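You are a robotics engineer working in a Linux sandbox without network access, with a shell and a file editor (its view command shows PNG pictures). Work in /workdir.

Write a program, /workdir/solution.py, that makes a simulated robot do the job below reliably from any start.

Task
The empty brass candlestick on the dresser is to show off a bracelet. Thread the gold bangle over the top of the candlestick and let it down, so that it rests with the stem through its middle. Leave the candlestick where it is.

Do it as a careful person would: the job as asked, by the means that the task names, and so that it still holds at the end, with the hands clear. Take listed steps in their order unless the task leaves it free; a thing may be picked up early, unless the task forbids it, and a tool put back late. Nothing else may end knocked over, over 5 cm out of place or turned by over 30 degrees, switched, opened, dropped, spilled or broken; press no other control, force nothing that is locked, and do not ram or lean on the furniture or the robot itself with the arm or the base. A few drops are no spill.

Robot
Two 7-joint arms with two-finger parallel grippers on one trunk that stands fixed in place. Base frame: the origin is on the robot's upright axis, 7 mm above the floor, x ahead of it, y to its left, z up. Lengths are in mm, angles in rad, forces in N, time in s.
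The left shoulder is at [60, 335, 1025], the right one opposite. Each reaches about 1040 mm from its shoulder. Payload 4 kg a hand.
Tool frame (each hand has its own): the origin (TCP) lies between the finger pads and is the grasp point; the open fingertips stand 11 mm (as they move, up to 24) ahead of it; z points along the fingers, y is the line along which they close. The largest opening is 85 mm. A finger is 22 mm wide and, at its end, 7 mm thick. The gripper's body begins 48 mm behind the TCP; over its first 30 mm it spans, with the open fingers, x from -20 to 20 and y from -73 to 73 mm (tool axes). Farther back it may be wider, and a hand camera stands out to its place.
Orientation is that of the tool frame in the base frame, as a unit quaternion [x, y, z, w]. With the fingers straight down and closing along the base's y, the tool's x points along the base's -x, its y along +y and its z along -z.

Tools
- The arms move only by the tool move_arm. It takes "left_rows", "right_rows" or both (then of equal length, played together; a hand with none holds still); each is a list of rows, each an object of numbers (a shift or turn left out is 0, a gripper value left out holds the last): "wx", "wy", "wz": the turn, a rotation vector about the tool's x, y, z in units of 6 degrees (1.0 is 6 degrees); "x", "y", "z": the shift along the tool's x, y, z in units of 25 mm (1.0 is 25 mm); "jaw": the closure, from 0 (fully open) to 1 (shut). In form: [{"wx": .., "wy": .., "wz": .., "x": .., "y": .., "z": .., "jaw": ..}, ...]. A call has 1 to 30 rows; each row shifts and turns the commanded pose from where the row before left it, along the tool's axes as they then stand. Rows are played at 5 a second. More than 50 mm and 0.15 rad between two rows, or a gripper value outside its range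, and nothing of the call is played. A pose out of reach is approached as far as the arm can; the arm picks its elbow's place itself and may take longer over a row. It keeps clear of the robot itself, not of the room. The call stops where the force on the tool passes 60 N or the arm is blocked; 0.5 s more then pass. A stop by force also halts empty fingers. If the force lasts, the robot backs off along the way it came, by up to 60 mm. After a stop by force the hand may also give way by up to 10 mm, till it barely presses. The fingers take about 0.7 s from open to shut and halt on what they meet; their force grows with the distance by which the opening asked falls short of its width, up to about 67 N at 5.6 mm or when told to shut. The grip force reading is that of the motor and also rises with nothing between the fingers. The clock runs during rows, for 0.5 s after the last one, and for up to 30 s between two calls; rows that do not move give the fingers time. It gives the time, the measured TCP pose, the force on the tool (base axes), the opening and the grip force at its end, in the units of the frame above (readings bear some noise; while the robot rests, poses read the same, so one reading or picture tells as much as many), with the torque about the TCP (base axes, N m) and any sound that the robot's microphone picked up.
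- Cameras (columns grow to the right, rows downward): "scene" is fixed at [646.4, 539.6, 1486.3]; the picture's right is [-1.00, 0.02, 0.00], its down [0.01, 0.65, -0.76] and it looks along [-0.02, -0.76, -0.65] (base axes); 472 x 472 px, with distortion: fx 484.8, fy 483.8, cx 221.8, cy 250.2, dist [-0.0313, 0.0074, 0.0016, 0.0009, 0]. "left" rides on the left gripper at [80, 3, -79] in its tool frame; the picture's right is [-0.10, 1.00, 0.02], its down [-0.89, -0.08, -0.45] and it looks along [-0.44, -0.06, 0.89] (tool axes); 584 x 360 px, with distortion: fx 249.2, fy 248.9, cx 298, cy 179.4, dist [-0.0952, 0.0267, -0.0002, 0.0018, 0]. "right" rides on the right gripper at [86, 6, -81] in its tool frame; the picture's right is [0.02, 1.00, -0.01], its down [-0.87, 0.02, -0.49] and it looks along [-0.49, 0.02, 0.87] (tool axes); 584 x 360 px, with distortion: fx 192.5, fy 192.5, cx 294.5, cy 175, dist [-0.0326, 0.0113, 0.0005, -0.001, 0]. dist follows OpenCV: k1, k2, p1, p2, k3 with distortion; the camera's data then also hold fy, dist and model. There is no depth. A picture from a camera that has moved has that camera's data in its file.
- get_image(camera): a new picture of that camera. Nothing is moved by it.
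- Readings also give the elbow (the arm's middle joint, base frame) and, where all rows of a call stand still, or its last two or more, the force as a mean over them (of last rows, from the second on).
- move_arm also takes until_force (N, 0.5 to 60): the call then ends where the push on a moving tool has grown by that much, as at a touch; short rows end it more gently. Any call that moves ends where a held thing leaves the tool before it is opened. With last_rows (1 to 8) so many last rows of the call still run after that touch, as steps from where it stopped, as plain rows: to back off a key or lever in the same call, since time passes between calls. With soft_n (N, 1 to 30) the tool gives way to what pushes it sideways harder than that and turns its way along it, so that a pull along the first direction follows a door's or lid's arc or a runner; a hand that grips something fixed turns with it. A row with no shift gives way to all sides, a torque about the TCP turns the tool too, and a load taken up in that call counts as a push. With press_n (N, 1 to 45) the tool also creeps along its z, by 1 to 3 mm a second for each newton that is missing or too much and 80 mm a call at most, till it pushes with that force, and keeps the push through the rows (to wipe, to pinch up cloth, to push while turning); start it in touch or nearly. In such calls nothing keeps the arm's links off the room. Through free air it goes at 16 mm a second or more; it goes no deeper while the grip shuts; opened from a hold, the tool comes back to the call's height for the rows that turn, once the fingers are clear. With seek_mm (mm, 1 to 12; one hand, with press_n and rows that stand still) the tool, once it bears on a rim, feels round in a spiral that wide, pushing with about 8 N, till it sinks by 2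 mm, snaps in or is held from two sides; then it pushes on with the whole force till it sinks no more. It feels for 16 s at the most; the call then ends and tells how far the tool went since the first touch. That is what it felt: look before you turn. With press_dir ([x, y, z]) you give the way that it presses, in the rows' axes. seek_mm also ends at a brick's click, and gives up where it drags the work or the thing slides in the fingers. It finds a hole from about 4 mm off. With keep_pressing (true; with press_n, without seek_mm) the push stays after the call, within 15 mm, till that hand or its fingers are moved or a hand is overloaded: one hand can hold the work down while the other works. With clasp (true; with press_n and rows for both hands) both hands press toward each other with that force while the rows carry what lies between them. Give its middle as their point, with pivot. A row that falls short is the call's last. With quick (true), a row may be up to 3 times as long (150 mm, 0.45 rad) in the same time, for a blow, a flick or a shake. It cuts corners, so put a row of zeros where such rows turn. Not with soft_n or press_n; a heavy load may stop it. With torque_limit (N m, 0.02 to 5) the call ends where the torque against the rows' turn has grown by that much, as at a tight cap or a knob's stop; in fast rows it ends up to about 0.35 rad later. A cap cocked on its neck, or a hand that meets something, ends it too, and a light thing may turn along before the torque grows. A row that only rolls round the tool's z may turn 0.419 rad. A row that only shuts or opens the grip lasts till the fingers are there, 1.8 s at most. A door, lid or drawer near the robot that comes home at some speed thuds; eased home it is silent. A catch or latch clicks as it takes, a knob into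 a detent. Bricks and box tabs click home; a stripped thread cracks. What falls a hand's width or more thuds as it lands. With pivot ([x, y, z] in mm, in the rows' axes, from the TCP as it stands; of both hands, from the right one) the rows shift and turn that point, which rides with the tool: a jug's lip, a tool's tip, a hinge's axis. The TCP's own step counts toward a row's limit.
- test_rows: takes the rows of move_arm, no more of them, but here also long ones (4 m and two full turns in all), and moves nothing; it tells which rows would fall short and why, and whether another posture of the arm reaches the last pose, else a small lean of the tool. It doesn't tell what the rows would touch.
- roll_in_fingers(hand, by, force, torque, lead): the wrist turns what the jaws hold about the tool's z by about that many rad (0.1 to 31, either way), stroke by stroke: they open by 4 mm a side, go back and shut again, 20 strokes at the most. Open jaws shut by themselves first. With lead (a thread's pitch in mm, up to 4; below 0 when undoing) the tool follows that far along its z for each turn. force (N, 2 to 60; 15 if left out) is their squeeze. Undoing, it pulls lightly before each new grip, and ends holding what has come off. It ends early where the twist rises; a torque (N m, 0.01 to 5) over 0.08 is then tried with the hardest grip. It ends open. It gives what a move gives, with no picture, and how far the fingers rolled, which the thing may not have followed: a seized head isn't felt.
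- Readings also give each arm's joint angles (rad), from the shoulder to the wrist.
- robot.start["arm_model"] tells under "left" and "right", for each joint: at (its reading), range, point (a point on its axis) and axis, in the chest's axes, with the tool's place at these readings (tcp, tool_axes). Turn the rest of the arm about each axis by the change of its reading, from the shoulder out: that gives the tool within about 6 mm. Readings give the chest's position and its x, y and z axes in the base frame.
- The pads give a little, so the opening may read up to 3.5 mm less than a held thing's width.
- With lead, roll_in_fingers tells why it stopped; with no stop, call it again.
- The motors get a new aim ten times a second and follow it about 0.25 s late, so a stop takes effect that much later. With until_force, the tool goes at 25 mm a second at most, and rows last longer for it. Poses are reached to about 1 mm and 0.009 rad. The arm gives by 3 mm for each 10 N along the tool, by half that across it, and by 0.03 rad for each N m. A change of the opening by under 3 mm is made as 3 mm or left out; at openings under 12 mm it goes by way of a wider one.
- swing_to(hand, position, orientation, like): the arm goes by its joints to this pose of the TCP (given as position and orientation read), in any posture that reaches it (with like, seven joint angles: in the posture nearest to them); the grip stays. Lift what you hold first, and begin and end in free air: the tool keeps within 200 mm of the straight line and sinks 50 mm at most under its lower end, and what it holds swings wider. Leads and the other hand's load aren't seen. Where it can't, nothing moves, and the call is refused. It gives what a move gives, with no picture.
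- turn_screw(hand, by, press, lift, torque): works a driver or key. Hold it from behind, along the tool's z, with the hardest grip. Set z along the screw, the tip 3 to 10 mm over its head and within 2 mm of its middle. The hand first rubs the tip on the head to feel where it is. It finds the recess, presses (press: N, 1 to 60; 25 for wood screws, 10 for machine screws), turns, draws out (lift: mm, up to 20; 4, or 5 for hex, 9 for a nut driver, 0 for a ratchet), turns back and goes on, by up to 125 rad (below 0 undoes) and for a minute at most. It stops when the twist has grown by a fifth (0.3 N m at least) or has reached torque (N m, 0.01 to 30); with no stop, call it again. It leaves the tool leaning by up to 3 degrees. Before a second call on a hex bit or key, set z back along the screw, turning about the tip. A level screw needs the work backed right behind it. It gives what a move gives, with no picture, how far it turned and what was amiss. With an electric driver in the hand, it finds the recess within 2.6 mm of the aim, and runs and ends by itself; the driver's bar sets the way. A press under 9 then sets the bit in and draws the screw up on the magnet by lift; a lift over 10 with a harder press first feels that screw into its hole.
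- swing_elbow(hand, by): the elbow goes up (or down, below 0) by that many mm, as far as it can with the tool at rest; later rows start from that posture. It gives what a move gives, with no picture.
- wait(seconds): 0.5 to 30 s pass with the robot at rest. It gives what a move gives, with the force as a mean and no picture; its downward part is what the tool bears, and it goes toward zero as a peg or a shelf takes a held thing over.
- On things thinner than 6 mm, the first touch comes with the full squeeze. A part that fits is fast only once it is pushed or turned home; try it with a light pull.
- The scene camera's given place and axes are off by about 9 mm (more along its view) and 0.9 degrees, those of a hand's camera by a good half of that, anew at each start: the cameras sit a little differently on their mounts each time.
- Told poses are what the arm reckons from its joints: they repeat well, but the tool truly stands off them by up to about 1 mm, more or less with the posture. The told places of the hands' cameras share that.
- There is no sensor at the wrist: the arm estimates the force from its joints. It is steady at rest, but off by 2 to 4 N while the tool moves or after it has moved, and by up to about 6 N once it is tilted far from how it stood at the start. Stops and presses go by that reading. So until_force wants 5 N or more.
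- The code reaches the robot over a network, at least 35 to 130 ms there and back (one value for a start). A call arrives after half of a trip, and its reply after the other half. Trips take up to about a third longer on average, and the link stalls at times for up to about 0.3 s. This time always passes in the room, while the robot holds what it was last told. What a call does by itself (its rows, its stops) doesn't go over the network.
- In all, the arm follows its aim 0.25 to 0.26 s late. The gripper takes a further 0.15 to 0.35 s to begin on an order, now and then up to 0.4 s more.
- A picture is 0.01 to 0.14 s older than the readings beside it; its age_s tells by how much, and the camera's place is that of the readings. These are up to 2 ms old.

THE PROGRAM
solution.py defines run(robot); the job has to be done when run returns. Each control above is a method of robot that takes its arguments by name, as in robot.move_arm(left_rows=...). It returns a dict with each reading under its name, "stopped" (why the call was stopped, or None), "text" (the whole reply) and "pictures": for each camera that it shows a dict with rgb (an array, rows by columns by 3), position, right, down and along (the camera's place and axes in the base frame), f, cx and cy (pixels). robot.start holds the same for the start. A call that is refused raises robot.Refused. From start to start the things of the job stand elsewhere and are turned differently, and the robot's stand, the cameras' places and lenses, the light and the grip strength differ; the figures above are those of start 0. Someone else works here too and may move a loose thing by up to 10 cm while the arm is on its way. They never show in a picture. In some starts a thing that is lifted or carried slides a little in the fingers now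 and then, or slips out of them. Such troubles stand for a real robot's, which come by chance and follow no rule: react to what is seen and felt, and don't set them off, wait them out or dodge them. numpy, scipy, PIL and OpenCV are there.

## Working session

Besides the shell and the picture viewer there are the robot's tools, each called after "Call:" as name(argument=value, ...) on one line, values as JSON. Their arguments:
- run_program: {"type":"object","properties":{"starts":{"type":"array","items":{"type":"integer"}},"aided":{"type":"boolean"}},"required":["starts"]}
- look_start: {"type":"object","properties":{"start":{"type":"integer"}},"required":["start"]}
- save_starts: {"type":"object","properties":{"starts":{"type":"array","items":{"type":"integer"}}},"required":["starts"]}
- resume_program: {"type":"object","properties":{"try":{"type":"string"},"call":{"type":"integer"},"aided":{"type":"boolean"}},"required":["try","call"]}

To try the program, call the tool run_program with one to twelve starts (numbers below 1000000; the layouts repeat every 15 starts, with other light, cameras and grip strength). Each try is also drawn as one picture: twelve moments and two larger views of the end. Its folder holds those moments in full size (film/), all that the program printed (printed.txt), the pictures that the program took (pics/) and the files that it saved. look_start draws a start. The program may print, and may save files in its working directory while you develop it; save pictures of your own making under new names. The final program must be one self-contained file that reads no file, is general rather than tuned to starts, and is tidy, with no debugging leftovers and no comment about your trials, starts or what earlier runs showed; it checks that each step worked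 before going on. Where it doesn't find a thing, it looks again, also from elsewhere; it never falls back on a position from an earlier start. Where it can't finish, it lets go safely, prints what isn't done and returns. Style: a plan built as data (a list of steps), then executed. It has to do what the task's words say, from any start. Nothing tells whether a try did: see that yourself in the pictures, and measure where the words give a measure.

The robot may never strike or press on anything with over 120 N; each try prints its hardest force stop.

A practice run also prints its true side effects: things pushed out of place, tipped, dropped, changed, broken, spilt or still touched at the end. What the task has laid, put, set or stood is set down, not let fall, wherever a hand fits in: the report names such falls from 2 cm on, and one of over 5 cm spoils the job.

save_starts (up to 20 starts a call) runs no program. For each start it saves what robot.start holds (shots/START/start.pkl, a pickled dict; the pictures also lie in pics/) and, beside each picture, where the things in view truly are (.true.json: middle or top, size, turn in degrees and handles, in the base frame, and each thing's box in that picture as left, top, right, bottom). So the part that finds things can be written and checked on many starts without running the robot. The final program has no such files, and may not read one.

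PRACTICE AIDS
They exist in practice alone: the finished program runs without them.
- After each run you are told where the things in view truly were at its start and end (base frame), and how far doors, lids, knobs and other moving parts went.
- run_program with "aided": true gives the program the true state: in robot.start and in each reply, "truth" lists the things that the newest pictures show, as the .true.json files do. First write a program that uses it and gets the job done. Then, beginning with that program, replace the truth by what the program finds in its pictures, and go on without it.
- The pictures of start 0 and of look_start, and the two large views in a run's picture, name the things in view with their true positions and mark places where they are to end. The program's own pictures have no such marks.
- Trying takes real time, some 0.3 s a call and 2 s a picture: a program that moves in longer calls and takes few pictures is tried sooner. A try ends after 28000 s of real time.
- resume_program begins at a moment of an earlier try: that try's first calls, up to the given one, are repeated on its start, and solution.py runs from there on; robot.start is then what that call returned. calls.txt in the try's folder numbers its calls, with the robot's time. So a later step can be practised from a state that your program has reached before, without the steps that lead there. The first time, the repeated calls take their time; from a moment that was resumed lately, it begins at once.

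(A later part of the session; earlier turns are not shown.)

View /workdir/runs/019_start2004/film.png

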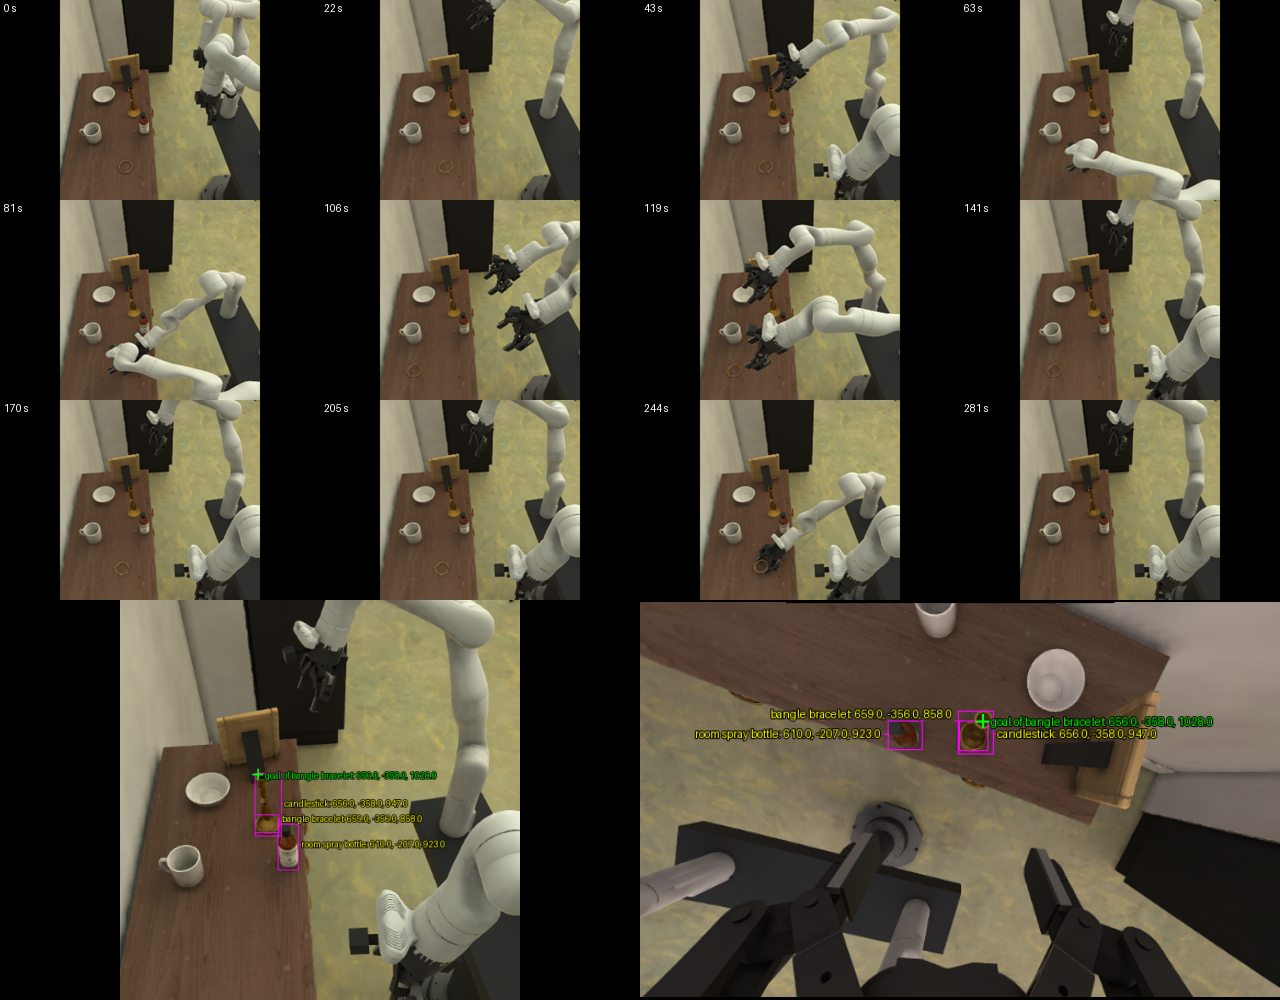

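Call:
run_program(starts=[2010,2011,2012,2013,2014,2015,30002,30005,30009,30012,30001,30003])

```text
start 2010: the program ran to its end; ended at 117 s after 62 calls; force stops 0; side effects: none; picture: runs/020_start2010/film.png
truly, at the start (base frame, mm): bangle bracelet middle [757.0, 7.0, 736.0], turned -6.0 degrees; candlestick middle [850.0, 5.0, 820.0], turned -95.0 degrees
truly, at the end (base frame, mm): bangle bracelet middle [847.0, 4.0, 744.0], turned -16.0 degrees; candlestick middle [850.0, 5.0, 820.0], turned -94.0 degrees
truly, parts that move: top left far dresser drawer slides from 0 (shut) to 317 (open) mm: 0 at the start, 0 to 0 on the way, 0 at the end; top right far dresser drawer slides from 0 (shut) to 317 (open) mm: 0 at the start, 0 to 0 on the way, 0 at the end; middle left far dresser drawer slides from 0 (shut) to 317 (open) mm: 0 at the start, 0 to 0 on the way, 0 at the end
Done: the bangle rests round the candlestick's stem.

start 2011: the program ran to its end; ended at 247 s after 134 calls; force stops 0; side effects: none; picture: runs/020_start2011/film.png
truly, at the start (base frame, mm): bangle bracelet middle [708.0, 51.0, 828.0], turned 1.0 degrees; candlestick middle [965.0, 37.0, 922.0], turned 140.0 degrees
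truly, at the end (base frame, mm): bangle bracelet middle [965.0, 36.0, 838.0], turned 17.0 degrees; candlestick middle [965.0, 37.0, 922.0], turned 140.0 degrees
truly, parts that move: top left far dresser drawer slides from 0 (shut) to 353 (open) mm: 0 at the start, 0 to 0 on the way, 0 at the end; top right far dresser drawer slides from 0 (shut) to 353 (open) mm: 0 at the start, 0 to 0 on the way, 0 at the end
Setback: could not reach for the bangle: the bangle is no longer where it was seen.
Done: the bangle rests round the candlestick's stem.

start 2012: the program ran to its end; ended at 121 s after 62 calls; force stops 0; side effects: none; picture: runs/020_start2012/film.png
truly, at the start (base frame, mm): bangle bracelet middle [733.0, 154.0, 757.0], turned 4.0 degrees; candlestick middle [812.0, 70.0, 844.0], turned 97.0 degrees
truly, at the end (base frame, mm): bangle bracelet middle [811.0, 70.0, 766.0], turned -2.0 degrees; candlestick middle [812.0, 70.0, 844.0], turned 97.0 degrees
truly, parts that move: top left far dresser drawer slides from 0 (shut) to 323 (open) mm: 0 at the start, 0 to 0 on the way, 0 at the end; top right far dresser drawer slides from 0 (shut) to 323 (open) mm: 0 at the start, 0 to 0 on the way, 0 at the end; middle left far dresser drawer slides from 0 (shut) to 323 (open) mm: 0 at the start, 0 to 0 on the way, 0 at the end
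Done: the bangle rests round the candlestick's stem.

start 2013: the program ran to its end; ended at 126 s after 62 calls; force stops 0; side effects: none; picture: runs/020_start2013/film.png
truly, at the start (base frame, mm): bangle bracelet middle [757.0, -7.0, 764.0], turned -4.0 degrees; candlestick middle [684.0, -304.0, 851.0], turned 51.0 degrees
truly, at the end (base frame, mm): bangle bracelet middle [682.0, -303.0, 773.0], turned -25.0 degrees; candlestick middle [684.0, -303.0, 851.0], turned 50.0 degrees
truly, parts that move: top left far dresser drawer slides from 0 (shut) to 328 (open) mm: 0 at the start, 0 to 0 on the way, 0 at the end; top right far dresser drawer slides from 0 (shut) to 328 (open) mm: 0 at the start, 0 to 0 on the way, 0 at the end
Done: the bangle rests round the candlestick's stem.

start 2014: the program ran to its end; ended at 168 s after 93 calls; force stops 0; side effects: none; picture: runs/020_start2014/film.png
truly, at the start (base frame, mm): bangle bracelet middle [683.0, 109.0, 859.0], turned 5.0 degrees; candlestick middle [907.0, -224.0, 960.0], turned 28.0 degrees
truly, at the end (base frame, mm): bangle bracelet middle [906.0, -225.0, 869.0], turned -43.0 degrees; candlestick middle [908.0, -224.0, 960.0], turned 28.0 degrees
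truly, parts that move: top left far dresser drawer slides from 0 (shut) to 364 (open) mm: 0 at the start, 0 to 0 on the way, 0 at the end; top right far dresser drawer slides from 0 (shut) to 364 (open) mm: 0 at the start, 0 to 0 on the way, 0 at the end
Setback: could not reach for the bangle: the bangle is no longer where it was seen.
Done: the bangle rests round the candlestick's stem.

start 2015: the program ran to its end; ended at 180 s after 96 calls; force stops 0; side effects: none; picture: runs/020_start2015/film.png
truly, at the start (base frame, mm): bangle bracelet middle [718.0, 149.0, 861.0], turned 3.0 degrees; candlestick middle [732.0, -63.0, 960.0], turned 22.0 degrees; hand cream box middle [623.0, 24.0, 948.0], turned -6.0 degrees
truly, at the end (base frame, mm): bangle bracelet middle [730.0, -63.0, 872.0], turned 25.0 degrees; candlestick middle [732.0, -63.0, 960.0], turned 22.0 degrees; syrup bottle middle [689.0, 373.0, 966.0], turned -37.0 degrees
truly, parts that move: top left far dresser drawer slides from 0 (shut) to 367 (open) mm: 0 at the start, 0 to 0 on the way, 0 at the end
Setback: could not reach for the bangle: the bangle is no longer where it was seen.
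Done: the bangle rests round the candlestick's stem.

start 30002: the program ran to its end; ended at 125 s after 62 calls; force stops 0; side effects: none; picture: runs/020_start30002/film.png
truly, at the start (base frame, mm): bangle bracelet middle [733.0, 154.0, 757.0], turned 4.0 degrees; candlestick middle [812.0, 71.0, 844.0], turned 97.0 degrees
truly, at the end (base frame, mm): bangle bracelet middle [812.0, 71.0, 766.0], turned -2.0 degrees; candlestick middle [813.0, 71.0, 844.0], turned 97.0 degrees
truly, parts that move: top left far dresser drawer slides from 0 (shut) to 323 (open) mm: 0 at the start, 0 to 0 on the way, 0 at the end; top right far dresser drawer slides from 0 (shut) to 323 (open) mm: 0 at the start, 0 to 0 on the way, 0 at the end; middle left far dresser drawer slides from 0 (shut) to 323 (open) mm: 0 at the start, 0 to 0 on the way, 0 at the end
Done: the bangle rests round the candlestick's stem.

start 30005: the program ran to its end; ended at 252 s after 133 calls; force stops 0; side effects: none; picture: runs/020_start30005/film.png
truly, at the start (base frame, mm): bangle bracelet middle [718.0, 149.0, 861.0], turned 3.0 degrees; candlestick middle [732.0, -63.0, 960.0], turned 22.0 degrees; hand cream box middle [623.0, 25.0, 948.0], turned -6.0 degrees
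truly, at the end (base frame, mm): bangle bracelet middle [731.0, -64.0, 872.0], turned 32.0 degrees; candlestick middle [732.0, -63.0, 960.0], turned 22.0 degrees; syrup bottle middle [689.0, 373.0, 966.0], turned -37.0 degrees
truly, parts that move: top left far dresser drawer slides from 0 (shut) to 367 (open) mm: 0 at the start, 0 to 0 on the way, 0 at the end; top right far dresser drawer slides from 0 (shut) to 367 (open) mm: 0 at the start, 0 to 0 on the way, 0 at the end
Setback: could not reach for the bangle: the bangle is no longer where it was seen.
Done: the bangle rests round the candlestick's stem.

start 30009: the program ran to its end; ended at 120 s after 61 calls; force stops 0; side effects: none; picture: runs/020_start30009/film.png
truly, at the start (base frame, mm): bangle bracelet middle [733.0, -6.0, 847.0], turned -5.0 degrees; candlestick middle [656.0, -358.0, 947.0], turned 98.0 degrees; room spray bottle middle [610.0, -207.0, 923.0], turned -179.0 degrees
truly, at the end (base frame, mm): bangle bracelet middle [656.0, -358.0, 858.0], turned -33.0 degrees; candlestick middle [656.0, -358.0, 947.0], turned 98.0 degrees; room spray bottle middle [610.0, -207.0, 923.0], turned -179.0 degrees
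truly, parts that move: top left far dresser drawer slides from 0 (shut) to 360 (open) mm: 0 at the start, 0 to 0 on the way, 0 at the end; top right far dresser drawer slides from 0 (shut) to 360 (open) mm: 0 at the start, 0 to 0 on the way, 0 at the end
Done: the bangle rests round the candlestick's stem.

start 30012: the program ran to its end; ended at 179 s after 94 calls; force stops 0; side effects: none; picture: runs/020_start30012/film.png
truly, at the start (base frame, mm): bangle bracelet middle [691.0, 103.0, 753.0], turned 0.0 degrees; candlestick middle [650.0, -47.0, 844.0], turned -128.0 degrees
truly, at the end (base frame, mm): bangle bracelet middle [648.0, -48.0, 762.0], turned 26.0 degrees; candlestick middle [650.0, -46.0, 844.0], turned -128.0 degrees
truly, parts that move: top left far dresser drawer slides from 0 (shut) to 323 (open) mm: 0 at the start, 0 to 0 on the way, 0 at the end; top right far dresser drawer slides from 0 (shut) to 323 (open) mm: 0 at the start, 0 to 0 on the way, 0 at the end
Setback: could not reach for the bangle: the bangle is no longer where it was seen.
Done: the bangle rests round the candlestick's stem.

start 30001: the program ran to its end; ended at 127 s after 62 calls; force stops 0; side effects: none; picture: runs/020_start30001/film.png
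truly, at the start (base frame, mm): bangle bracelet middle [708.0, 51.0, 828.0], turned 1.0 degrees; candlestick middle [965.0, 37.0, 922.0], turned 140.0 degrees
truly, at the end (base frame, mm): bangle bracelet middle [962.0, 34.0, 838.0], turned 17.0 degrees; candlestick middle [965.0, 37.0, 922.0], turned 140.0 degrees
truly, parts that move: top left far dresser drawer slides from 0 (shut) to 353 (open) mm: 0 at the start, 0 to 0 on the way, 0 at the end; top right far dresser drawer slides from 0 (shut) to 353 (open) mm: 0 at the start, 0 to 0 on the way, 0 at the end
Done: the bangle rests round the candlestick's stem.

start 30003: the program ran to its end; ended at 123 s after 64 calls; force stops 0; side effects: none; picture: runs/020_start30003/film.png
truly, at the start (base frame, mm): bangle bracelet middle [757.0, -7.0, 764.0], turned -4.0 degrees; candlestick middle [684.0, -304.0, 851.0], turned 51.0 degrees
truly, at the end (base frame, mm): bangle bracelet middle [679.0, -303.0, 773.0], turned -26.0 degrees; candlestick middle [685.0, -304.0, 851.0], turned 50.0 degrees
truly, parts that move: top left far dresser drawer slides from 0 (shut) to 328 (open) mm: 0 at the start, 0 to 0 on the way, 0 at the end; top right far dresser drawer slides from 0 (shut) to 328 (open) mm: 0 at the start, 0 to 0 on the way, 0 at the end
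Done: the bangle rests round the candlestick's stem.
```

```bash
cd /workdir && cmp solution.py dev/final_v1.py && cat dev/src/*.py | cmp - solution.py && echo "final build in place"; grep -n "^import\|^from\|print(" solution.py; grep -c "truth\|pickle" solution.py; for k in "^Done" "Not done" "slipped" "no longer where"; do echo "$k: $(grep -l "$k" runs/016_*/printed.txt runs/019_*/printed.txt runs/020_*/printed.txt | wc -l)"; done
```

```text
final build in place
7:from typing import Callable, NamedTuple
9:import cv2
10:import numpy as np
11:from scipy import ndimage
12:from scipy.optimize import minimize
13:from scipy.spatial import cKDTree
14:from scipy.spatial.transform import Rotation
1116:            print(f"Setback: {setback}.")
1127:            print(f"Setback: {setback}.")
1129:            print("Not done: the hands could not be taken fully away from the dresser.")
1133:    print("Done: the bangle rests round the candlestick's stem." if job.done else
0
^Done: 36
Not done: 0
slipped: 4
no longer where: 10
```

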